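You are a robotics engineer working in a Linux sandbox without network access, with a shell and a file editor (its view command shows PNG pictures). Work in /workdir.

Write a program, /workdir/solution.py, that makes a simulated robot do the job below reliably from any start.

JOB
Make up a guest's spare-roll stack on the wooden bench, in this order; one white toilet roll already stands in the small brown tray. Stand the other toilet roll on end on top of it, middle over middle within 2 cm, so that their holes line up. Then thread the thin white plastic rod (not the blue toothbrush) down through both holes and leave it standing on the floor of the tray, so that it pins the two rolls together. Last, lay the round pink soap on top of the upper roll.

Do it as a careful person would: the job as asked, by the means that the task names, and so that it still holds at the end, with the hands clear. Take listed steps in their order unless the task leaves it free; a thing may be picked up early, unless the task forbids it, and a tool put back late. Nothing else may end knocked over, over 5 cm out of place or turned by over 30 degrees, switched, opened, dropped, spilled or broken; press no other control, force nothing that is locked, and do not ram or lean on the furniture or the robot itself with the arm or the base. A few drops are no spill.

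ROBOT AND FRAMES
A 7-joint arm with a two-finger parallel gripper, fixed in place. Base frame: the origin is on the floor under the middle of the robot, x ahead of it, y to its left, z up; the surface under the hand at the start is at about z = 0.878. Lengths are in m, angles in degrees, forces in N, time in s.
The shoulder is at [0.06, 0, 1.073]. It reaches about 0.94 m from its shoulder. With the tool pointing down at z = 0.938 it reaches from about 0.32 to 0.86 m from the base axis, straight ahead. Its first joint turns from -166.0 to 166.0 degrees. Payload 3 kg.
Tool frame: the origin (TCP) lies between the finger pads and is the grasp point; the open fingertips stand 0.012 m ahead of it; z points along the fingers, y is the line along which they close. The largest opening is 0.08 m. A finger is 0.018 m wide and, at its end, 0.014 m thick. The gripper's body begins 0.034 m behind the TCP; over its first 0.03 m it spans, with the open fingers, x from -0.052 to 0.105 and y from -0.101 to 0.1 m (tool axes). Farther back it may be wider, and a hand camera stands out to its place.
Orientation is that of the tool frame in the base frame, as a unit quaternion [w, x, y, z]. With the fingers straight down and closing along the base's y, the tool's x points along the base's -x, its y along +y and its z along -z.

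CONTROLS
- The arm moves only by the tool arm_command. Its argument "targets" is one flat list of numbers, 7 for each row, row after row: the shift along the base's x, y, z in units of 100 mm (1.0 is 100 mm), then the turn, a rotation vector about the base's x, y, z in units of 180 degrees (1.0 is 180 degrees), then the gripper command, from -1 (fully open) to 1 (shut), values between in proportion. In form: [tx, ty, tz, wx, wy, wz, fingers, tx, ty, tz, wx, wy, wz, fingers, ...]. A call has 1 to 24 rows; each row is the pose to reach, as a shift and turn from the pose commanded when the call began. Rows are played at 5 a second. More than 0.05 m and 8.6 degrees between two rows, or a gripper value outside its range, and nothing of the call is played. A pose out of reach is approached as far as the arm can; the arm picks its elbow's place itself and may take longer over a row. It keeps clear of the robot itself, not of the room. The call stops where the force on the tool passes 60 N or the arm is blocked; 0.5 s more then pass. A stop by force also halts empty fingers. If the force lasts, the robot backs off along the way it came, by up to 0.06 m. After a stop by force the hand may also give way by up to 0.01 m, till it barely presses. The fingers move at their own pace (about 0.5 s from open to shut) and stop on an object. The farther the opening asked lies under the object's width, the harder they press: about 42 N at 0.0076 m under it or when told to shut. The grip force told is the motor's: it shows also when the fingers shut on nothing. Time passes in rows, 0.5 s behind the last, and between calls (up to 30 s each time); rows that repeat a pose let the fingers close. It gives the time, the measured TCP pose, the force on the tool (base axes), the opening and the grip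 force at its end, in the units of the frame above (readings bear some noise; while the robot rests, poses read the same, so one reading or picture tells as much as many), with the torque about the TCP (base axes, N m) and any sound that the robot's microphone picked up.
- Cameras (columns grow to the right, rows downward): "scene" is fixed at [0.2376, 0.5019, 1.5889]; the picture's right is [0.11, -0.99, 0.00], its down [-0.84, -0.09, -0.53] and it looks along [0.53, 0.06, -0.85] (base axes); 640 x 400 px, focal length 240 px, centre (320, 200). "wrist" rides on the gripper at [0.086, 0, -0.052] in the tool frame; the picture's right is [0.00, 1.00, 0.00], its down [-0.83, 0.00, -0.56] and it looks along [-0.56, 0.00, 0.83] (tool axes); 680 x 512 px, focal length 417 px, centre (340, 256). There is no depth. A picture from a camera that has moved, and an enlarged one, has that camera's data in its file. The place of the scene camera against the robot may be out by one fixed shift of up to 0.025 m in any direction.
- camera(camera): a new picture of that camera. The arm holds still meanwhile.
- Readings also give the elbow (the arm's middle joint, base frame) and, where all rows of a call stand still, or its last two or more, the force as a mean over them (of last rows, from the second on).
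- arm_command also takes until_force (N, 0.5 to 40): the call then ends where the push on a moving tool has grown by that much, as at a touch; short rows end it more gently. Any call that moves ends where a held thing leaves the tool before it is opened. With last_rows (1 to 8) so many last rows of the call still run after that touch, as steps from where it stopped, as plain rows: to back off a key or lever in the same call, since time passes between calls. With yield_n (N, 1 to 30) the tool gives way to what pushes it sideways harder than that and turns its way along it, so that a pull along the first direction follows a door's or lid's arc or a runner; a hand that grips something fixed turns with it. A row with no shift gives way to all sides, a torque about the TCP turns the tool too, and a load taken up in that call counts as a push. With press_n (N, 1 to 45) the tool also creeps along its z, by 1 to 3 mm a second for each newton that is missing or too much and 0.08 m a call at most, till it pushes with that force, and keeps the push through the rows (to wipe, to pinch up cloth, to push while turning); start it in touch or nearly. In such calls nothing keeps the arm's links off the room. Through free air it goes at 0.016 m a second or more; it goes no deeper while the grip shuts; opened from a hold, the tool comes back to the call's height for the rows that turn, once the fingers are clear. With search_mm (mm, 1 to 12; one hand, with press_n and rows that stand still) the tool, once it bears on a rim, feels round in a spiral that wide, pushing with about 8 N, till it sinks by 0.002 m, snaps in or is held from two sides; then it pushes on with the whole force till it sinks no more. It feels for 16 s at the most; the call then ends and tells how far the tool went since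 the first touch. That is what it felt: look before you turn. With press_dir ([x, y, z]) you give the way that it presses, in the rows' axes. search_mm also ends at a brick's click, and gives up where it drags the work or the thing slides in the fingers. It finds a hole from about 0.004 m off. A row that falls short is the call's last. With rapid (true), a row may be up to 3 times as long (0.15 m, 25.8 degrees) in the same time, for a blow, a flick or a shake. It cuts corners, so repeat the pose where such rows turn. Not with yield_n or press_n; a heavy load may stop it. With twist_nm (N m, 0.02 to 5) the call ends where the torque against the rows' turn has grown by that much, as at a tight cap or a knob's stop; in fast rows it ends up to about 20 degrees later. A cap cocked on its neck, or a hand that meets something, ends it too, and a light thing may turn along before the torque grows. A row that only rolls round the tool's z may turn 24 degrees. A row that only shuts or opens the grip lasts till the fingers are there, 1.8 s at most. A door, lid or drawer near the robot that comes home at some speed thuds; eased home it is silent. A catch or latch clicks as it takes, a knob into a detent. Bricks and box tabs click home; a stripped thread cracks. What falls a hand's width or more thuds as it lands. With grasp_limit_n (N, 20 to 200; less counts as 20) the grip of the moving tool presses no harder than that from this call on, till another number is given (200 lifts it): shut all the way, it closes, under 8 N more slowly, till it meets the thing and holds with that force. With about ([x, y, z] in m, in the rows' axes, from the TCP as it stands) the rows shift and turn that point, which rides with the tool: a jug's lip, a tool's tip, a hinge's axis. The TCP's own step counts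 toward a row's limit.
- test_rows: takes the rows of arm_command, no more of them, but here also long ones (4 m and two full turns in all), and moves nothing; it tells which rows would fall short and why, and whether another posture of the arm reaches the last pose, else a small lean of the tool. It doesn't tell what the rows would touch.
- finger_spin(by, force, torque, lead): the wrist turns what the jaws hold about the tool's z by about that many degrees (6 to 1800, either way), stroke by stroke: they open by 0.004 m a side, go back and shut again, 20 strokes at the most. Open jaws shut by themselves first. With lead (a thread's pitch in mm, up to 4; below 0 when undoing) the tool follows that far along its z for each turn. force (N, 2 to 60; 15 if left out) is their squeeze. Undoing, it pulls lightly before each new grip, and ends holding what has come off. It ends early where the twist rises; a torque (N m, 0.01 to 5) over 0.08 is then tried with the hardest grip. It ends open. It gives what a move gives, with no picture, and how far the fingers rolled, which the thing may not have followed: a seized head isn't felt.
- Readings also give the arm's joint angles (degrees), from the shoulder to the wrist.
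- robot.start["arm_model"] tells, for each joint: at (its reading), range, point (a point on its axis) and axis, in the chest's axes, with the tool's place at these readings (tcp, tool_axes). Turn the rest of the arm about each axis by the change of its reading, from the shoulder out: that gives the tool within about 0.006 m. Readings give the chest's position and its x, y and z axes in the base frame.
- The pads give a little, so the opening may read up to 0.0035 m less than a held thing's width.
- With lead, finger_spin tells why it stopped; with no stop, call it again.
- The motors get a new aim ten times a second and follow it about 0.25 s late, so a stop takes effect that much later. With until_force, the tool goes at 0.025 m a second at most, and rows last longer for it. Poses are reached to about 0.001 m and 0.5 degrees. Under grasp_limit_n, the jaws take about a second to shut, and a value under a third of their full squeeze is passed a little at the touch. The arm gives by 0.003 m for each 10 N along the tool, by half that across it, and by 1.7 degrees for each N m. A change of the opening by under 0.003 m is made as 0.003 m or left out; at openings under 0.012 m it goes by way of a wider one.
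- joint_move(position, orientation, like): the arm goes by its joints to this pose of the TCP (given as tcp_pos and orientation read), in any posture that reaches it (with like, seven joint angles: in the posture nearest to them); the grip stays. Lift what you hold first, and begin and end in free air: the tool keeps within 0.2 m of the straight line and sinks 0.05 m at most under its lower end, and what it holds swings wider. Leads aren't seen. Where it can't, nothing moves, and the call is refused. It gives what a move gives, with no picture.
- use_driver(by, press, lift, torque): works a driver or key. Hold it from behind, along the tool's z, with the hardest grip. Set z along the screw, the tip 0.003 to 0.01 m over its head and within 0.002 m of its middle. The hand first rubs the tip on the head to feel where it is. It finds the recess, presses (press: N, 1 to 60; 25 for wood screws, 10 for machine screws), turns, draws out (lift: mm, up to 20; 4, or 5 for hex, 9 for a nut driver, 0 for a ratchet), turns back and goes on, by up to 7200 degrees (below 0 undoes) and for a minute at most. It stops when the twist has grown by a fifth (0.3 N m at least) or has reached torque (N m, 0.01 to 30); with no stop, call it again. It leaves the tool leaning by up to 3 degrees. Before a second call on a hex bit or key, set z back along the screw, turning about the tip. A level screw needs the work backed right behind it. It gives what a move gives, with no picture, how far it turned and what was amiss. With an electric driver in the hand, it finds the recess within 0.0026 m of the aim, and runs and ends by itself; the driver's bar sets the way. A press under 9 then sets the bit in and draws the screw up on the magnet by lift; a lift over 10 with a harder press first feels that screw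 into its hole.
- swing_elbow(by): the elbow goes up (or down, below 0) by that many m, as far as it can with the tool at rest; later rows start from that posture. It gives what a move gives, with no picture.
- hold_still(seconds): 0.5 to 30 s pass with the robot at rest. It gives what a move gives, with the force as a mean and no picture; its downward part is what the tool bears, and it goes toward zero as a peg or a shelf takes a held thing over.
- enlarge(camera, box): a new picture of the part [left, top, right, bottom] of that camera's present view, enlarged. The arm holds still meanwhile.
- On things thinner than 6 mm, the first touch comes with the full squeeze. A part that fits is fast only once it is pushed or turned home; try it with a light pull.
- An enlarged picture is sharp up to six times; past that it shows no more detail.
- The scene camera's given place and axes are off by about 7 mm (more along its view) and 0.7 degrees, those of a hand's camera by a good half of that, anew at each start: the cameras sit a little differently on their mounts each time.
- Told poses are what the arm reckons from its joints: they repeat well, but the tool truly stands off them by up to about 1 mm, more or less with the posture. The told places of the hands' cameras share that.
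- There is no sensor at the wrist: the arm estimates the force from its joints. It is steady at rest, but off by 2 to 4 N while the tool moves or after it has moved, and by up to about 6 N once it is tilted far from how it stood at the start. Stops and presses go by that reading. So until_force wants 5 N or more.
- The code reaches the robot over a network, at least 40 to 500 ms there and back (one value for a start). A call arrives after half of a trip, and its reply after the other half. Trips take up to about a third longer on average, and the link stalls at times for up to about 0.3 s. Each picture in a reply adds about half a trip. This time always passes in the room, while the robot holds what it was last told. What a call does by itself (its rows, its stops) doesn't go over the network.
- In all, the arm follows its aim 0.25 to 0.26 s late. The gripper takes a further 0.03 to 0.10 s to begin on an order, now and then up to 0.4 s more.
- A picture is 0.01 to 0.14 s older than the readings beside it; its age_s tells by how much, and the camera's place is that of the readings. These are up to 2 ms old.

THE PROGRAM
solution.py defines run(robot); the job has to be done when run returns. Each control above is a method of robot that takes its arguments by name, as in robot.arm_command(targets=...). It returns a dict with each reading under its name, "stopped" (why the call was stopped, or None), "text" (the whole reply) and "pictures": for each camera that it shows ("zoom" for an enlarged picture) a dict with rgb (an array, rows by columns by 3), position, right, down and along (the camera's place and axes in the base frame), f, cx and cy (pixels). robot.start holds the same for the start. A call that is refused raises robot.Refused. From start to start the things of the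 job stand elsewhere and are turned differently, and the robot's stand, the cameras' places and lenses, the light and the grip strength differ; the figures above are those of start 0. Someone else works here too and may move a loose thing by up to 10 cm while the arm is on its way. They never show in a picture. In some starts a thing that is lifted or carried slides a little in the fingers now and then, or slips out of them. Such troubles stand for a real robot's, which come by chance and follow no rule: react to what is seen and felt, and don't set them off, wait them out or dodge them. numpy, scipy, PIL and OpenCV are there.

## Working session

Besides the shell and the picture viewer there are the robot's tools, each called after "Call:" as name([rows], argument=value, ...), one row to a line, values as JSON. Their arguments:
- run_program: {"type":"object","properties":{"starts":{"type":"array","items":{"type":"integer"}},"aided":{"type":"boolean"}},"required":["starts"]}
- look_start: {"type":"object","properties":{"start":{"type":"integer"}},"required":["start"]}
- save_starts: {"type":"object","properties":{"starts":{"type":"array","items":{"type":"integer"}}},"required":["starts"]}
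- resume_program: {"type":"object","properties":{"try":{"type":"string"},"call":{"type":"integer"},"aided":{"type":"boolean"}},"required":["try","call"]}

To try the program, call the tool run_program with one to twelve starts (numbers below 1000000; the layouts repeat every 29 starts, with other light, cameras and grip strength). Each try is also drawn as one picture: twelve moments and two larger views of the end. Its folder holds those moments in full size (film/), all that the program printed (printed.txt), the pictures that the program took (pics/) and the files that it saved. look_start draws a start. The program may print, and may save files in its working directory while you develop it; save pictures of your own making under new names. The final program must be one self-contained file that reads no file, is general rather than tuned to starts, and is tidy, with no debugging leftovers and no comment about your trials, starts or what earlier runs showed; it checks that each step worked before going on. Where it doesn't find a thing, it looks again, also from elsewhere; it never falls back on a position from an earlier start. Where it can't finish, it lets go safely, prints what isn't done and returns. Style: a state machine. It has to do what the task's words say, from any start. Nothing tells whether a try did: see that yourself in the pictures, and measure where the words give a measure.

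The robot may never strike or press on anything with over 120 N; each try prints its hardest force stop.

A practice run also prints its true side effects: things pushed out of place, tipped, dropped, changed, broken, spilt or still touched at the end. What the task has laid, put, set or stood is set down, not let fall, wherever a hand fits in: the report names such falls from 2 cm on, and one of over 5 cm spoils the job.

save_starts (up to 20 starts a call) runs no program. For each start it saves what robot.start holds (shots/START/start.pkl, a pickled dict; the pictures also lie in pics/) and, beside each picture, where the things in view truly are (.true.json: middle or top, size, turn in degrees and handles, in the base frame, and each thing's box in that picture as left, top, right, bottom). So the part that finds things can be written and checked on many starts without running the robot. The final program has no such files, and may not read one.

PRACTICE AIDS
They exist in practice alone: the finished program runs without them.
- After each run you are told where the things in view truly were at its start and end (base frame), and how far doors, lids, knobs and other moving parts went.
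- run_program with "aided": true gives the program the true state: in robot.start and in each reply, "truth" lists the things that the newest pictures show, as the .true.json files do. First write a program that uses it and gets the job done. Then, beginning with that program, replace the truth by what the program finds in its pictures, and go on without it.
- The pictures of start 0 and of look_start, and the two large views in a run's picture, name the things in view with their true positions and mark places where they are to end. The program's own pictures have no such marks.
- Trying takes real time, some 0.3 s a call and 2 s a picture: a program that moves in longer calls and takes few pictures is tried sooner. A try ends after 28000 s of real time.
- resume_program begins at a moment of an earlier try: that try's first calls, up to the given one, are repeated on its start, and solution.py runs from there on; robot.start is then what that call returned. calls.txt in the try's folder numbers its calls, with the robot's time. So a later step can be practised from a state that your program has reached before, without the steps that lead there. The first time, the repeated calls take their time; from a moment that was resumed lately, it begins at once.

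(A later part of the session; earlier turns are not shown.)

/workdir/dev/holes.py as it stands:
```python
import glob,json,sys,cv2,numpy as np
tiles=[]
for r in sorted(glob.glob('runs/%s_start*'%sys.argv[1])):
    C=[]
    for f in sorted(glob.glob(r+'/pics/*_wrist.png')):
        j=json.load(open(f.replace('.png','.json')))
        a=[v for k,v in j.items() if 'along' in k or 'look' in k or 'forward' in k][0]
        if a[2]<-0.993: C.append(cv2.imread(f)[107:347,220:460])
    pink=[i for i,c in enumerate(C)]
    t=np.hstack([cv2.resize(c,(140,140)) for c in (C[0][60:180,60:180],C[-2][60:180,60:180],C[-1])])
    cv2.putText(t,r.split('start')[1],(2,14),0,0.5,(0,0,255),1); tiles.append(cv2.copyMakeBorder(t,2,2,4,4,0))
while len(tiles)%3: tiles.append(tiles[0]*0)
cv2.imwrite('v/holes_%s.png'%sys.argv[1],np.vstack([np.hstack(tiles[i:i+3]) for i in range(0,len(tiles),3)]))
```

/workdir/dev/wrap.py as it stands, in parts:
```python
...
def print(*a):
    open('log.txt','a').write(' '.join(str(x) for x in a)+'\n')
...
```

Call:
run_program(starts=[1012,1013,1014,1015,1016,1017,1018,1019,1020,1021,1022,1023])

```text
start 1012: the program ran to its end; ended at 210 s after 94 calls; force stops 0; side effects: none; picture: runs/018_start1012/film.png
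truly, at the start (base frame, m): toilet roll middle [0.198, 0.657, 0.928], turned 48.0 degrees; toilet roll middle [0.28, 0.535, 0.931], turned -130.0 degrees; stirring rod middle [0.468, 0.377, 0.883], turned -130.0 degrees; guest soap middle [0.446, 0.494, 0.887], turned -88.0 degrees
truly, at the end (base frame, m): toilet roll middle [0.282, 0.537, 1.029], turned 35.0 degrees; toilet roll middle [0.281, 0.535, 0.931], turned -130.0 degrees; guest soap middle [0.282, 0.537, 1.087], turned -89.0 degrees; tag tray middle [0.28, 0.535, 0.889], turned -130.0 degrees
truly, parts that move: kitchen scale tare button slides from 0 (shut) to 2 (open) mm: -0 at the start, -0 to -0 on the way, -0 at the end
Done: the rolls are stacked and pinned, with the soap on top.

start 1013: the program ran to its end; ended at 184 s after 95 calls; force stops 0; side effects: none; picture: runs/018_start1013/film.png
truly, at the start (base frame, m): toilet roll middle [0.157, 0.79, 0.928], turned 82.0 degrees; toilet roll middle [0.365, 0.58, 0.931], turned -138.0 degrees; stirring rod middle [0.528, 0.397, 0.883], turned -138.0 degrees; tag tray top [0.365, 0.58, 0.882], turned -138.0 degrees; guest soap middle [0.554, 0.516, 0.886], turned -4.0 degrees
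truly, at the end (base frame, m): toilet roll middle [0.362, 0.581, 1.029], turned 56.0 degrees; toilet roll middle [0.365, 0.579, 0.931], turned -138.0 degrees; guest soap middle [0.361, 0.58, 1.086], turned -3.0 degrees; tag tray middle [0.365, 0.58, 0.889], turned -138.0 degrees
truly, parts that move: kitchen scale tare button slides from 0 (shut) to 2 (open) mm: -0 at the start, -0 to -0 on the way, -0 at the end; clothes peg jaw turns from 0 (shut) to 17 (open) degrees: -0 at the start, -0 to -0 on the way, -0 at the end
Done: the rolls are stacked and pinned, with the soap on top.

start 1014: the program ran to its end; ended at 203 s after 115 calls; force stops 0; side effects: none; picture: runs/018_start1014/film.png
truly, at the start (base frame, m): toilet roll middle [0.104, 0.732, 0.937], turned -98.0 degrees; toilet roll middle [0.275, 0.58, 0.941], turned -135.0 degrees; stirring rod middle [0.448, 0.406, 0.893], turned -135.0 degrees; guest soap middle [0.302, 0.456, 0.896], turned -36.0 degrees; tag tray middle [0.275, 0.58, 0.899], turned -135.0 degrees
truly, at the end (base frame, m): toilet roll middle [0.275, 0.579, 1.039], turned -116.0 degrees; toilet roll middle [0.275, 0.58, 0.941], turned -135.0 degrees; guest soap middle [0.275, 0.578, 1.096], turned -36.0 degrees; tag tray middle [0.275, 0.58, 0.899], turned -135.0 degrees
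truly, parts that move: kitchen scale tare button slides from 0 (shut) to 2 (open) mm: -0 at the start, -0 to -0 on the way, -0 at the end; top mending drawer slides from 0 (shut) to 578 (open) mm: 0 at the start, 0 to 0 on the way, 0 at the end; right detergent cupboard door turns from 0 (shut) to 95 (open) degrees: 0 at the start, 0 to 0 on the way, 0 at the end
rest_rod: it slipped out of the fingers
Done: the rolls are stacked and pinned, with the soap on top.

start 1015: the program ran to its end; ended at 210 s after 95 calls; force stops 0; side effects: none; picture: runs/018_start1015/film.png
truly, at the start (base frame, m): toilet roll middle [0.235, 0.654, 0.927], turned -70.0 degrees; toilet roll middle [0.337, 0.495, 0.93], turned -138.0 degrees; stirring rod middle [0.501, 0.313, 0.882], turned -138.0 degrees; guest soap middle [0.49, 0.172, 0.886], turned -63.0 degrees; tag tray middle [0.337, 0.495, 0.888], turned -138.0 degrees
truly, at the end (base frame, m): toilet roll middle [0.335, 0.496, 1.028], turned -86.0 degrees; toilet roll middle [0.337, 0.495, 0.93], turned -138.0 degrees; guest soap middle [0.333, 0.496, 1.086], turned -63.0 degrees; tag tray middle [0.337, 0.495, 0.888], turned -138.0 degrees
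truly, parts that move: kitchen scale tare button slides from 0 (shut) to 2 (open) mm: -0 at the start, -0 to -0 on the way, -0 at the end; top mending drawer slides from 0 (shut) to 578 (open) mm: 0 at the start, 0 to 0 on the way, 0 at the end
Done: the rolls are stacked and pinned, with the soap on top.

start 1016: the program ran to its end; ended at 208 s after 100 calls; force stops 0; side effects: none; picture: runs/018_start1016/film.png
truly, at the start (base frame, m): toilet roll middle [0.189, 0.738, 0.931], turned -160.0 degrees; toilet roll middle [0.33, 0.553, 0.935], turned -141.0 degrees; stirring rod middle [0.485, 0.363, 0.887], turned -141.0 degrees; tag tray top [0.33, 0.553, 0.885], turned -141.0 degrees; guest soap middle [0.61, 0.295, 0.89], turned 42.0 degrees
truly, at the end (base frame, m): toilet roll middle [0.33, 0.552, 1.033], turned -177.0 degrees; toilet roll middle [0.33, 0.553, 0.935], turned -141.0 degrees; guest soap middle [0.328, 0.552, 1.089], turned 42.0 degrees; tag tray middle [0.33, 0.553, 0.893], turned -141.0 degrees
truly, parts that move: kitchen scale tare button slides from 0 (shut) to 2 (open) mm: -0 at the start, -0 to -0 on the way, -0 at the end; top mending drawer slides from 0 (shut) to 578 (open) mm: 0 at the start, 0 to 0 on the way, 0 at the end; bathroom cleaner spray trigger turns from 0 (shut) to 20 (open) degrees: -0 at the start, -0 to -0 on the way, -0 at the end
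Done: the rolls are stacked and pinned, with the soap on top.

start 1017: the program ran to its end; ended at 173 s after 95 calls; force stops 0; side effects: none; picture: runs/018_start1017/film.png
truly, at the start (base frame, m): toilet roll middle [0.162, 0.68, 0.922], turned -35.0 degrees; toilet roll middle [0.319, 0.518, 0.926], turned -135.0 degrees; stirring rod middle [0.491, 0.343, 0.878], turned -135.0 degrees; guest soap middle [0.344, 0.371, 0.881], turned -175.0 degrees; tag tray middle [0.319, 0.518, 0.884], turned -135.0 degrees
truly, at the end (base frame, m): toilet roll middle [0.318, 0.521, 1.024], turned -54.0 degrees; toilet roll middle [0.319, 0.518, 0.926], turned -135.0 degrees; guest soap middle [0.318, 0.52, 1.081], turned -175.0 degrees; tag tray middle [0.319, 0.518, 0.884], turned -135.0 degrees
truly, parts that move: kitchen scale tare button slides from 0 (shut) to 2 (open) mm: -0 at the start, -0 to -0 on the way, -0 at the end; top mending drawer slides from 0 (shut) to 578 (open) mm: 0 at the start, 0 to 0 on the way, 0 at the end; right detergent cupboard door turns from 0 (shut) to 95 (open) degrees: 0 at the start, 0 to 0 on the way, 0 at the end
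Done: the rolls are stacked and pinned, with the soap on top.

start 1018: the program ran to its end; ended at 184 s after 104 calls; force stops 0; side effects: none; picture: runs/018_start1018/film.png
truly, at the start (base frame, m): toilet roll middle [0.184, 0.8, 0.932], turned 33.0 degrees; toilet roll middle [0.311, 0.566, 0.936], turned -137.0 degrees; stirring rod middle [0.477, 0.385, 0.888], turned -137.0 degrees; tag tray top [0.311, 0.566, 0.887], turned -137.0 degrees; guest soap middle [0.397, 0.338, 0.891], turned 63.0 degrees
truly, at the end (base frame, m): toilet roll middle [0.312, 0.566, 1.034], turned 16.0 degrees; toilet roll middle [0.311, 0.566, 0.936], turned -137.0 degrees; guest soap middle [0.31, 0.567, 1.091], turned 62.0 degrees; tag tray middle [0.311, 0.566, 0.894], turned -137.0 degrees
truly, parts that move: kitchen scale tare button slides from 0 (shut) to 2 (open) mm: -0 at the start, -0 to -0 on the way, -0 at the end; top mending drawer slides from 0 (shut) to 578 (open) mm: 0 at the start, 0 to 0 on the way, 0 at the end; right detergent cupboard door turns from 0 (shut) to 95 (open) degrees: 0 at the start, 0 to 0 on the way, 0 at the end
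take_rod: the rod has moved
Done: the rolls are stacked and pinned, with the soap on top.

start 1019: the program ran to its end; ended at 232 s after 113 calls; force stops 0; side effects: none; picture: runs/018_start1019/film.png
truly, at the start (base frame, m): toilet roll middle [0.274, 0.729, 0.937], turned -52.0 degrees; toilet roll middle [0.398, 0.525, 0.941], turned -140.0 degrees; stirring rod middle [0.557, 0.338, 0.893], turned -140.0 degrees; guest soap middle [0.551, 0.241, 0.896], turned 141.0 degrees; tag tray middle [0.398, 0.525, 0.899], turned -140.0 degrees
truly, at the end (base frame, m): toilet roll middle [0.399, 0.526, 1.039], turned -72.0 degrees; toilet roll middle [0.399, 0.525, 0.941], turned -140.0 degrees; guest soap middle [0.398, 0.525, 1.096], turned 123.0 degrees; tag tray middle [0.398, 0.525, 0.899], turned -140.0 degrees
truly, parts that move: kitchen scale tare button slides from 0 (shut) to 2 (open) mm: -0 at the start, -0 to -0 on the way, -0 at the end; top mending drawer slides from 0 (shut) to 578 (open) mm: 0 at the start, 0 to 0 on the way, 0 at the end; right detergent cupboard door turns from 0 (shut) to 95 (open) degrees: 0 at the start, 0 to 0 on the way, 0 at the end
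lay_soap: it slipped out of the fingers
check_soap: the soap does not lie on the upper roll
Done: the rolls are stacked and pinned, with the soap on top.

start 1020: the program ran to its end; ended at 201 s after 102 calls; force stops 0; side effects: none; picture: runs/018_start1020/film.png
truly, at the start (base frame, m): toilet roll middle [0.317, 0.673, 0.932], turned 30.0 degrees; toilet roll middle [0.416, 0.525, 0.936], turned -141.0 degrees; stirring rod middle [0.569, 0.333, 0.888], turned -141.0 degrees; tag tray top [0.416, 0.525, 0.886], turned -141.0 degrees; guest soap middle [0.647, 0.435, 0.89], turned 131.0 degrees
truly, at the end (base frame, m): toilet roll middle [0.418, 0.523, 1.034], turned 11.0 degrees; toilet roll middle [0.416, 0.525, 0.936], turned -141.0 degrees; guest soap middle [0.417, 0.522, 1.09], turned 131.0 degrees; tag tray middle [0.416, 0.525, 0.894], turned -141.0 degrees
truly, parts that move: kitchen scale tare button slides from 0 (shut) to 2 (open) mm: -0 at the start, -0 to -0 on the way, -0 at the end; top mending drawer slides from 0 (shut) to 578 (open) mm: 0 at the start, 0 to 0 on the way, 0 at the end
take_roll: the roll is not seen in its place
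Done: the rolls are stacked and pinned, with the soap on top.

start 1021: the program ran to its end; ended at 249 s after 139 calls; force stops 0; side effects: none; picture: runs/018_start1021/film.png
truly, at the start (base frame, m): toilet roll middle [0.142, 0.714, 0.929], turned -79.0 degrees; toilet roll middle [0.321, 0.573, 0.933], turned -132.0 degrees; stirring rod middle [0.505, 0.41, 0.885], turned -132.0 degrees; tag tray top [0.321, 0.573, 0.884], turned -132.0 degrees; guest soap middle [0.566, 0.478, 0.887], turned -10.0 degrees
truly, at the end (base frame, m): toilet roll middle [0.322, 0.572, 1.031], turned -99.0 degrees; toilet roll middle [0.321, 0.573, 0.933], turned -132.0 degrees; guest soap middle [0.322, 0.572, 1.087], turned -1.0 degrees; tag tray middle [0.321, 0.573, 0.891], turned -132.0 degrees
truly, parts that move: kitchen scale tare button slides from 0 (shut) to 2 (open) mm: -0 at the start, -0 to -0 on the way, -0 at the end; top mending drawer slides from 0 (shut) to 578 (open) mm: 0 at the start, 0 to 0 on the way, 0 at the end
rest_rod: it slipped out of the fingers
lay_soap: it slipped out of the fingers
check_soap: the soap does not lie on the upper roll
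Done: the rolls are stacked and pinned, with the soap on top.

start 1022: the program ran to its end; ended at 186 s after 105 calls; force stops 0; side effects: none; picture: runs/018_start1022/film.png
truly, at the start (base frame, m): toilet roll middle [0.092, 0.77, 0.928], turned 136.0 degrees; toilet roll middle [0.288, 0.546, 0.932], turned -137.0 degrees; stirring rod middle [0.454, 0.366, 0.884], turned -137.0 degrees; tag tray top [0.288, 0.546, 0.883], turned -137.0 degrees; guest soap middle [0.491, 0.237, 0.886], turned 146.0 degrees
truly, at the end (base frame, m): toilet roll middle [0.29, 0.545, 1.03], turned 107.0 degrees; toilet roll middle [0.288, 0.547, 0.932], turned -137.0 degrees; guest soap middle [0.291, 0.545, 1.086], turned 145.0 degrees; tag tray middle [0.288, 0.546, 0.89], turned -137.0 degrees
truly, parts that move: kitchen scale tare button slides from 0 (shut) to 2 (open) mm: -0 at the start, -0 to -0 on the way, -0 at the end; top peg drawer slides from 0 (shut) to 578 (open) mm: 0 at the start, 0 to 0 on the way, 0 at the end; top mending drawer slides from 0 (shut) to 578 (open) mm: 0 at the start, 0 to 0 on the way, 0 at the end
take_roll: the views of the roll disagree
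Done: the rolls are stacked and pinned, with the soap on top.

start 1023: the program ran to its end; ended at 184 s after 103 calls; force stops 0; side effects: none; picture: runs/018_start1023/film.png
truly, at the start (base frame, m): toilet roll middle [0.178, 0.649, 0.928], turned 59.0 degrees; toilet roll middle [0.387, 0.506, 0.932], turned -139.0 degrees; stirring rod middle [0.546, 0.32, 0.884], turned -139.0 degrees; tag tray top [0.387, 0.506, 0.883], turned -139.0 degrees; guest soap middle [0.662, 0.375, 0.887], turned -28.0 degrees; tag tray middle [0.387, 0.506, 0.89], turned -139.0 degrees
truly, at the end (base frame, m): toilet roll middle [0.39, 0.506, 1.03], turned 39.0 degrees; toilet roll middle [0.387, 0.506, 0.932], turned -139.0 degrees; guest soap middle [0.388, 0.506, 1.087], turned -28.0 degrees; tag tray middle [0.387, 0.506, 0.89], turned -139.0 degrees
truly, parts that move: kitchen scale tare button slides from 0 (shut) to 2 (open) mm: -0 at the start, -0 to -0 on the way, -0 at the end
take_roll: the views of the roll disagree
Done: the rolls are stacked and pinned, with the soap on top.
```

```bash
cd /workdir && python3 dev/holes.py 018; python3 dev/holem.py 015 017 018
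```

```text
30
empty [0.63 0.63 0.63 0.64 0.8 ] rod [1.59 1.61 1.65 1.66 1.72 1.78]
empty [1.43 1.45 1.46 1.46 1.82] rod [3.42 3.59 3.66 3.68 3.8  3.89]
empty [1.33 1.37 1.37 1.39 1.43] rod [3.15 3.38 3.49 3.49 3.54 3.56]
```

View /workdir/v/holes_018.png

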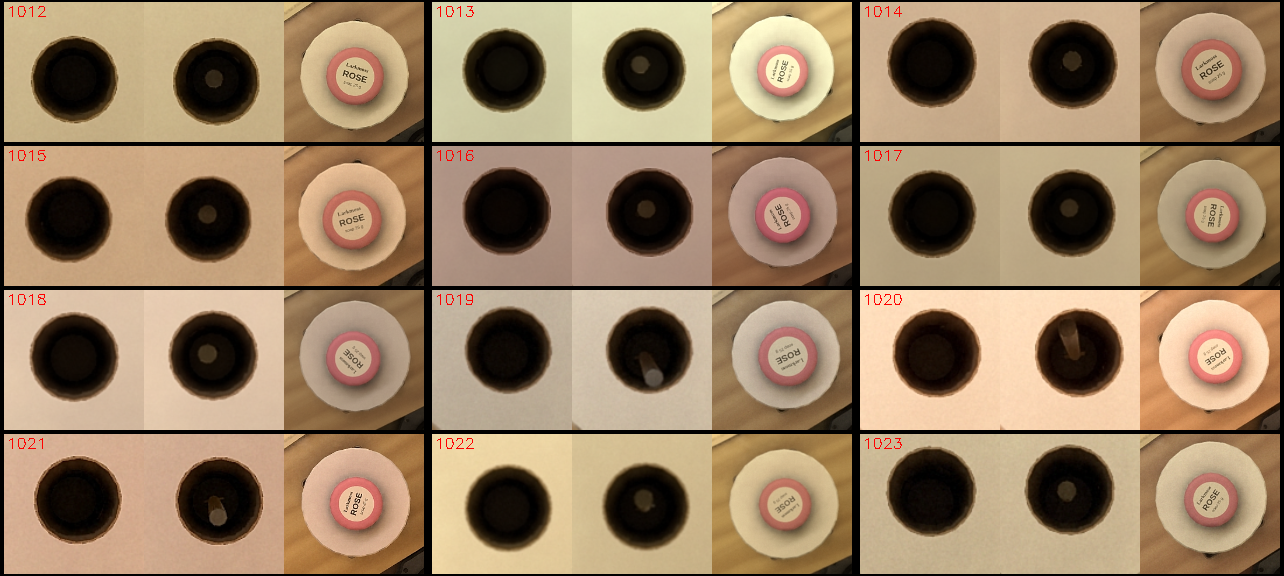

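Call:
run_program(starts=[1024,1025,1026,1027,1028,500021,500029,500033,500040,500044,500045,500046])

```text
start 1024: the program ran to its end; ended at 175 s after 96 calls; force stops 0; side effects: none; picture: runs/019_start1024/film.png
truly, at the start (base frame, m): toilet roll middle [0.219, 0.728, 0.938], turned 41.0 degrees; toilet roll middle [0.356, 0.529, 0.942], turned -136.0 degrees; stirring rod middle [0.526, 0.353, 0.894], turned -136.0 degrees; guest soap middle [0.519, 0.484, 0.897], turned -123.0 degrees; tag tray middle [0.356, 0.529, 0.9], turned -136.0 degrees
truly, at the end (base frame, m): toilet roll middle [0.354, 0.529, 1.04], turned 22.0 degrees; toilet roll middle [0.356, 0.529, 0.942], turned -136.0 degrees; guest soap middle [0.351, 0.529, 1.097], turned -122.0 degrees; tag tray middle [0.356, 0.529, 0.9], turned -136.0 degrees
truly, parts that move: kitchen scale tare button slides from 0 (shut) to 2 (open) mm: -0 at the start, -0 to -0 on the way, -0 at the end; clothes peg jaw turns from 0 (shut) to 17 (open) degrees: -0 at the start, -0 to -0 on the way, -0 at the end; top peg drawer slides from 0 (shut) to 578 (open) mm: 0 at the start, 0 to 0 on the way, 0 at the end; right detergent cupboard door turns from 0 (shut) to 95 (open) degrees: 0 at the start, 0 to 0 on the way, 0 at the end
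Done: the rolls are stacked and pinned, with the soap on top.

start 1025: the program ran to its end; ended at 190 s after 94 calls; force stops 0; side effects: none; picture: runs/019_start1025/film.png
truly, at the start (base frame, m): toilet roll middle [0.121, 0.634, 0.939], turned 109.0 degrees; toilet roll middle [0.27, 0.576, 0.943], turned -129.0 degrees; stirring rod middle [0.46, 0.421, 0.895], turned -129.0 degrees; tag tray top [0.27, 0.576, 0.894], turned -129.0 degrees; guest soap middle [0.505, 0.493, 0.898], turned 101.0 degrees; tag tray middle [0.27, 0.576, 0.901], turned -129.0 degrees
truly, at the end (base frame, m): toilet roll middle [0.269, 0.58, 1.041], turned 92.0 degrees; toilet roll middle [0.27, 0.576, 0.943], turned -129.0 degrees; guest soap middle [0.266, 0.581, 1.098], turned 100.0 degrees; tag tray middle [0.27, 0.576, 0.901], turned -129.0 degrees
truly, parts that move: kitchen scale tare button slides from 0 (shut) to 2 (open) mm: -0 at the start, -0 to -0 on the way, -0 at the end
Done: the rolls are stacked and pinned, with the soap on top.

start 1026: the simulator could not run this start; take another

start 1027: the program ran to its end; ended at 210 s after 97 calls; force stops 0; side effects: none; picture: runs/019_start1027/film.png
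truly, at the start (base frame, m): toilet roll middle [0.112, 0.716, 0.923], turned -71.0 degrees; toilet roll middle [0.37, 0.555, 0.927], turned -135.0 degrees; stirring rod middle [0.544, 0.382, 0.879], turned -135.0 degrees; tag tray top [0.37, 0.555, 0.878], turned -135.0 degrees; guest soap middle [0.665, 0.304, 0.883], turned 165.0 degrees; tag tray middle [0.37, 0.555, 0.885], turned -135.0 degrees
truly, at the end (base frame, m): toilet roll middle [0.37, 0.558, 1.025], turned -100.0 degrees; toilet roll middle [0.37, 0.555, 0.927], turned -135.0 degrees; guest soap middle [0.368, 0.557, 1.083], turned 165.0 degrees; tag tray middle [0.37, 0.555, 0.885], turned -135.0 degrees
truly, parts that move: kitchen scale tare button slides from 0 (shut) to 2 (open) mm: -0 at the start, -0 to -0 on the way, -0 at the end; top peg drawer slides from 0 (shut) to 578 (open) mm: 0 at the start, 0 to 0 on the way, 0 at the end; top mending drawer slides from 0 (shut) to 578 (open) mm: 0 at the start, 0 to 0 on the way, 0 at the end
Done: the rolls are stacked and pinned, with the soap on top.

start 1028: the program ran to its end; ended at 193 s after 105 calls; force stops 0; side effects: none; picture: runs/019_start1028/film.png
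truly, at the start (base frame, m): toilet roll middle [0.127, 0.693, 0.927], turned 122.0 degrees; toilet roll middle [0.338, 0.526, 0.931], turned -140.0 degrees; stirring rod middle [0.495, 0.338, 0.883], turned -140.0 degrees; guest soap middle [0.485, 0.229, 0.886], turned -115.0 degrees
truly, at the end (base frame, m): toilet roll middle [0.34, 0.526, 1.029], turned 98.0 degrees; toilet roll middle [0.338, 0.526, 0.931], turned -140.0 degrees; guest soap middle [0.337, 0.525, 1.086], turned -120.0 degrees; tag tray middle [0.338, 0.526, 0.889], turned -140.0 degrees
truly, parts that move: kitchen scale tare button slides from 0 (shut) to 2 (open) mm: -0 at the start, -0 to -0 on the way, -0 at the end; top mending drawer slides from 0 (shut) to 578 (open) mm: 0 at the start, 0 to 0 on the way, 0 at the end; right detergent cupboard door turns from 0 (shut) to 95 (open) degrees: 0 at the start, 0 to 0 on the way, 0 at the end
take_soap: the soap has moved
Done: the rolls are stacked and pinned, with the soap on top.

start 500021: the program ran to its end; ended at 173 s after 100 calls; force stops 0; side effects: none; picture: runs/019_start500021/film.png
truly, at the start (base frame, m): toilet roll middle [0.184, 0.8, 0.932], turned 33.0 degrees; toilet roll middle [0.311, 0.566, 0.936], turned -137.0 degrees; stirring rod middle [0.477, 0.385, 0.888], turned -137.0 degrees; guest soap middle [0.397, 0.338, 0.891], turned 63.0 degrees
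truly, at the end (base frame, m): toilet roll middle [0.31, 0.571, 1.034], turned 13.0 degrees; toilet roll middle [0.311, 0.566, 0.936], turned -137.0 degrees; guest soap middle [0.307, 0.569, 1.091], turned 62.0 degrees; tag tray middle [0.311, 0.566, 0.894], turned -137.0 degrees
truly, parts that move: kitchen scale tare button slides from 0 (shut) to 2 (open) mm: -0 at the start, -0 to -0 on the way, -0 at the end; top peg drawer slides from 0 (shut) to 578 (open) mm: 0 at the start, 0 to 0 on the way, 0 at the end; top mending drawer slides from 0 (shut) to 578 (open) mm: 0 at the start, 0 to 0 on the way, 0 at the end; right detergent cupboard door turns from 0 (shut) to 95 (open) degrees: 0 at the start, 0 to 0 on the way, 0 at the end
Done: the rolls are stacked and pinned, with the soap on top.

start 500029: the program ran to its end; ended at 191 s after 101 calls; force stops 0; side effects: none; picture: runs/019_start500029/film.png
truly, at the start (base frame, m): toilet roll middle [0.094, 0.796, 0.926], turned -144.0 degrees; toilet roll middle [0.321, 0.626, 0.93], turned -135.0 degrees; stirring rod middle [0.494, 0.453, 0.882], turned -135.0 degrees; tag tray top [0.321, 0.626, 0.881], turned -135.0 degrees; guest soap middle [0.506, 0.608, 0.885], turned -108.0 degrees
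truly, at the end (base frame, m): toilet roll middle [0.317, 0.628, 1.028], turned -169.0 degrees; toilet roll middle [0.32, 0.626, 0.93], turned -135.0 degrees; guest soap middle [0.315, 0.629, 1.085], turned -109.0 degrees; tag tray middle [0.321, 0.626, 0.888], turned -135.0 degrees
truly, parts that move: kitchen scale tare button slides from 0 (shut) to 2 (open) mm: -0 at the start, -0 to -0 on the way, -0 at the end; clothes peg jaw turns from 0 (shut) to 17 (open) degrees: -0 at the start, -0 to -0 on the way, -0 at the end; clothes peg jaw turns from 0 (shut) to 17 (open) degrees: -0 at the start, -0 to -0 on the way, -0 at the end; clothes peg jaw turns from 0 (shut) to 17 (open) degrees: -0 at the start, -0 to -0 on the way, -0 at the end
Done: the rolls are stacked and pinned, with the soap on top.

start 500033: the program ran to its end; ended at 197 s after 94 calls; force stops 0; side effects: none; picture: runs/019_start500033/film.png
truly, at the start (base frame, m): toilet roll middle [0.157, 0.725, 0.931], turned -41.0 degrees; toilet roll middle [0.241, 0.603, 0.935], turned -131.0 degrees; stirring rod middle [0.427, 0.443, 0.887], turned -131.0 degrees; tag tray top [0.241, 0.603, 0.886], turned -131.0 degrees; guest soap middle [0.54, 0.372, 0.89], turned 142.0 degrees
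truly, at the end (base frame, m): toilet roll middle [0.242, 0.602, 1.033], turned -51.0 degrees; toilet roll middle [0.241, 0.603, 0.935], turned -131.0 degrees; guest soap middle [0.238, 0.601, 1.09], turned 143.0 degrees; tag tray middle [0.241, 0.603, 0.893], turned -131.0 degrees
truly, parts that move: kitchen scale tare button slides from 0 (shut) to 2 (open) mm: -0 at the start, -0 to -0 on the way, -0 at the end; clothes peg jaw turns from 0 (shut) to 17 (open) degrees: -0 at the start, -0 to -0 on the way, -0 at the end; top mending drawer slides from 0 (shut) to 578 (open) mm: 0 at the start, 0 to 0 on the way, 0 at the end
Done: the rolls are stacked and pinned, with the soap on top.

start 500040: the program ran to its end; ended at 193 s after 107 calls; force stops 0; side effects: none; picture: runs/019_start500040/film.png
truly, at the start (base frame, m): toilet roll middle [0.184, 0.671, 0.926], turned -140.0 degrees; toilet roll middle [0.349, 0.601, 0.93], turned -137.0 degrees; stirring rod middle [0.517, 0.423, 0.882], turned -137.0 degrees; tag tray top [0.349, 0.601, 0.881], turned -137.0 degrees; guest soap middle [0.54, 0.565, 0.885], turned 33.0 degrees
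truly, at the end (base frame, m): toilet roll middle [0.349, 0.603, 1.028], turned -165.0 degrees; toilet roll middle [0.349, 0.601, 0.93], turned -137.0 degrees; guest soap middle [0.345, 0.603, 1.085], turned 34.0 degrees; tag tray middle [0.349, 0.601, 0.888], turned -137.0 degrees
truly, parts that move: kitchen scale tare button slides from 0 (shut) to 2 (open) mm: -0 at the start, -0 to -0 on the way, -0 at the end; top mending drawer slides from 0 (shut) to 578 (open) mm: 0 at the start, 0 to 0 on the way, 0 at the end; clothes peg jaw turns from 0 (shut) to 17 (open) degrees: -0 at the start, -0 to -0 on the way, -0 at the end; clothes peg jaw turns from 0 (shut) to 17 (open) degrees: -0 at the start, -0 to -0 on the way, -0 at the end
take_roll: the roll is not seen in its place
Done: the rolls are stacked and pinned, with the soap on top.

start 500044: the program ran to its end; ended at 175 s after 99 calls; force stops 0; side effects: none; picture: runs/019_start500044/film.png
truly, at the start (base frame, m): toilet roll middle [0.198, 0.657, 0.928], turned 48.0 degrees; toilet roll middle [0.28, 0.535, 0.931], turned -130.0 degrees; stirring rod middle [0.468, 0.377, 0.883], turned -130.0 degrees; tag tray top [0.28, 0.535, 0.882], turned -130.0 degrees; guest soap middle [0.446, 0.494, 0.887], turned -88.0 degrees
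truly, at the end (base frame, m): toilet roll middle [0.284, 0.536, 1.029], turned 38.0 degrees; toilet roll middle [0.281, 0.535, 0.931], turned -130.0 degrees; guest soap middle [0.283, 0.537, 1.087], turned -88.0 degrees; tag tray middle [0.28, 0.535, 0.889], turned -130.0 degrees
truly, parts that move: kitchen scale tare button slides from 0 (shut) to 2 (open) mm: -0 at the start, -0 to -0 on the way, -0 at the end; clothes peg jaw turns from 0 (shut) to 17 (open) degrees: -0 at the start, -0 to -0 on the way, -0 at the end; clothes peg jaw turns from 0 (shut) to 17 (open) degrees: -0 at the start, -0 to -0 on the way, -0 at the end; clothes peg jaw turns from 0 (shut) to 17 (open) degrees: -0 at the start, -0 to -0 on the way, -0 at the end; top mending drawer slides from 0 (shut) to 578 (open) mm: 0 at the start, 0 to 0 on the way, 0 at the end; bathroom cleaner spray trigger turns from 0 (shut) to 20 (open) degrees: -0 at the start, -0 to -0 on the way, -0 at the end
Done: the rolls are stacked and pinned, with the soap on top.

start 500045: the program ran to its end; ended at 188 s after 106 calls; force stops 0; side effects: none; picture: runs/019_start500045/film.png
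truly, at the start (base frame, m): toilet roll middle [0.157, 0.79, 0.928], turned 82.0 degrees; toilet roll middle [0.365, 0.58, 0.931], turned -138.0 degrees; stirring rod middle [0.528, 0.397, 0.883], turned -138.0 degrees; tag tray top [0.365, 0.58, 0.882], turned -138.0 degrees; guest soap middle [0.554, 0.516, 0.886], turned -4.0 degrees
truly, at the end (base frame, m): toilet roll middle [0.366, 0.58, 1.029], turned 55.0 degrees; toilet roll middle [0.366, 0.58, 0.931], turned -138.0 degrees; guest soap middle [0.366, 0.58, 1.086], turned -4.0 degrees; tag tray middle [0.365, 0.58, 0.889], turned -138.0 degrees
truly, parts that move: kitchen scale tare button slides from 0 (shut) to 2 (open) mm: -0 at the start, -0 to -0 on the way, -0 at the end; clothes peg jaw turns from 0 (shut) to 17 (open) degrees: -0 at the start, -0 to -0 on the way, -0 at the end
take_rod: the rod has moved
Done: the rolls are stacked and pinned, with the soap on top.

start 500046: the program ran to its end; ended at 176 s after 95 calls; force stops 0; side effects: none; picture: runs/019_start500046/film.png
truly, at the start (base frame, m): toilet roll middle [0.104, 0.732, 0.937], turned -98.0 degrees; toilet roll middle [0.275, 0.58, 0.941], turned -135.0 degrees; stirring rod middle [0.448, 0.406, 0.893], turned -135.0 degrees; tag tray top [0.275, 0.58, 0.891], turned -135.0 degrees; guest soap middle [0.302, 0.456, 0.896], turned -36.0 degrees; tag tray middle [0.275, 0.58, 0.899], turned -135.0 degrees
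truly, at the end (base frame, m): toilet roll middle [0.273, 0.58, 1.039], turned -116.0 degrees; toilet roll middle [0.275, 0.58, 0.941], turned -135.0 degrees; guest soap middle [0.271, 0.579, 1.096], turned -36.0 degrees; tag tray middle [0.275, 0.58, 0.899], turned -135.0 degrees
truly, parts that move: kitchen scale tare button slides from 0 (shut) to 2 (open) mm: -0 at the start, -0 to -0 on the way, -0 at the end; top mending drawer slides from 0 (shut) to 578 (open) mm: 0 at the start, 0 to 0 on the way, 0 at the end
Done: the rolls are stacked and pinned, with the soap on top.
```

```bash
cd /workdir && python3 dev/holes.py 019; python3 dev/holem.py 019; grep -c slipped runs/01[789]_*/printed.txt | grep -v ':0'; cat runs/01[789]_*/printed.txt | sort | uniq -c; md5sum solution.py runs/019_start1024/solution.py
```

```text
11
empty [0.58 0.58 0.58 0.58 0.67] rod [1.47 1.47 1.61 1.66 1.88 1.89]
empty [1.3  1.31 1.31 1.32 1.52] rod [3.16 3.17 3.51 3.68 4.17 4.26]
empty [1.2  1.21 1.23 1.26 1.32] rod [3.09 3.16 3.25 3.41 3.75 3.84]
runs/017_start1001/printed.txt:1
runs/017_start1004/printed.txt:2
runs/018_start1014/printed.txt:1
runs/018_start1019/printed.txt:1
runs/018_start1021/printed.txt:2
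     35 Done: the rolls are stacked and pinned, with the soap on top.
      5 check_soap: the soap does not lie on the upper roll
      5 lay_soap: it slipped out of the fingers
      2 rest_rod: it slipped out of the fingers
      4 take_rod: the rod has moved
      5 take_roll: the roll is not seen in its place
      2 take_roll: the views of the roll disagree
      1 take_soap: the soap has moved
abc397924b82ae87458def8453460f5d  solution.py
abc397924b82ae87458def8453460f5d  runs/019_start1024/solution.py
```

View /workdir/v/holes_019.png

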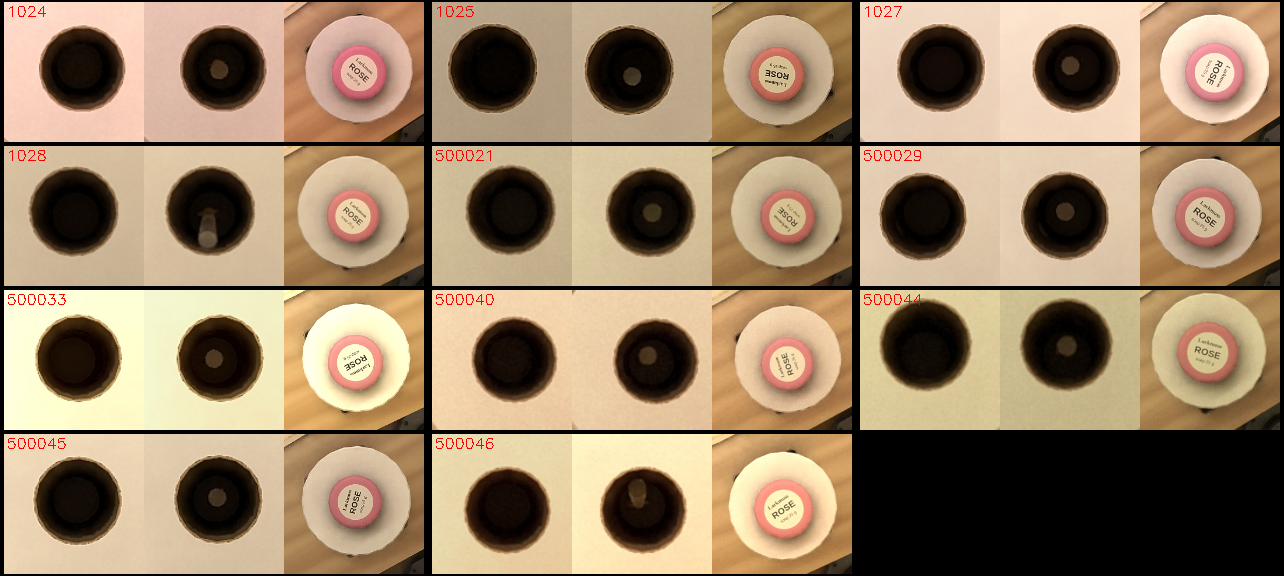

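```bash
cd /workdir && md5sum solution.py && wc -l solution.py && python -c "import ast;ast.parse(open('solution.py').read());print('parses')" && grep -n -i -E "truth|open\(|debug|start 0|trial" solution.py | head
```

```text
abc397924b82ae87458def8453460f5d  solution.py
972 solution.py
parses
```

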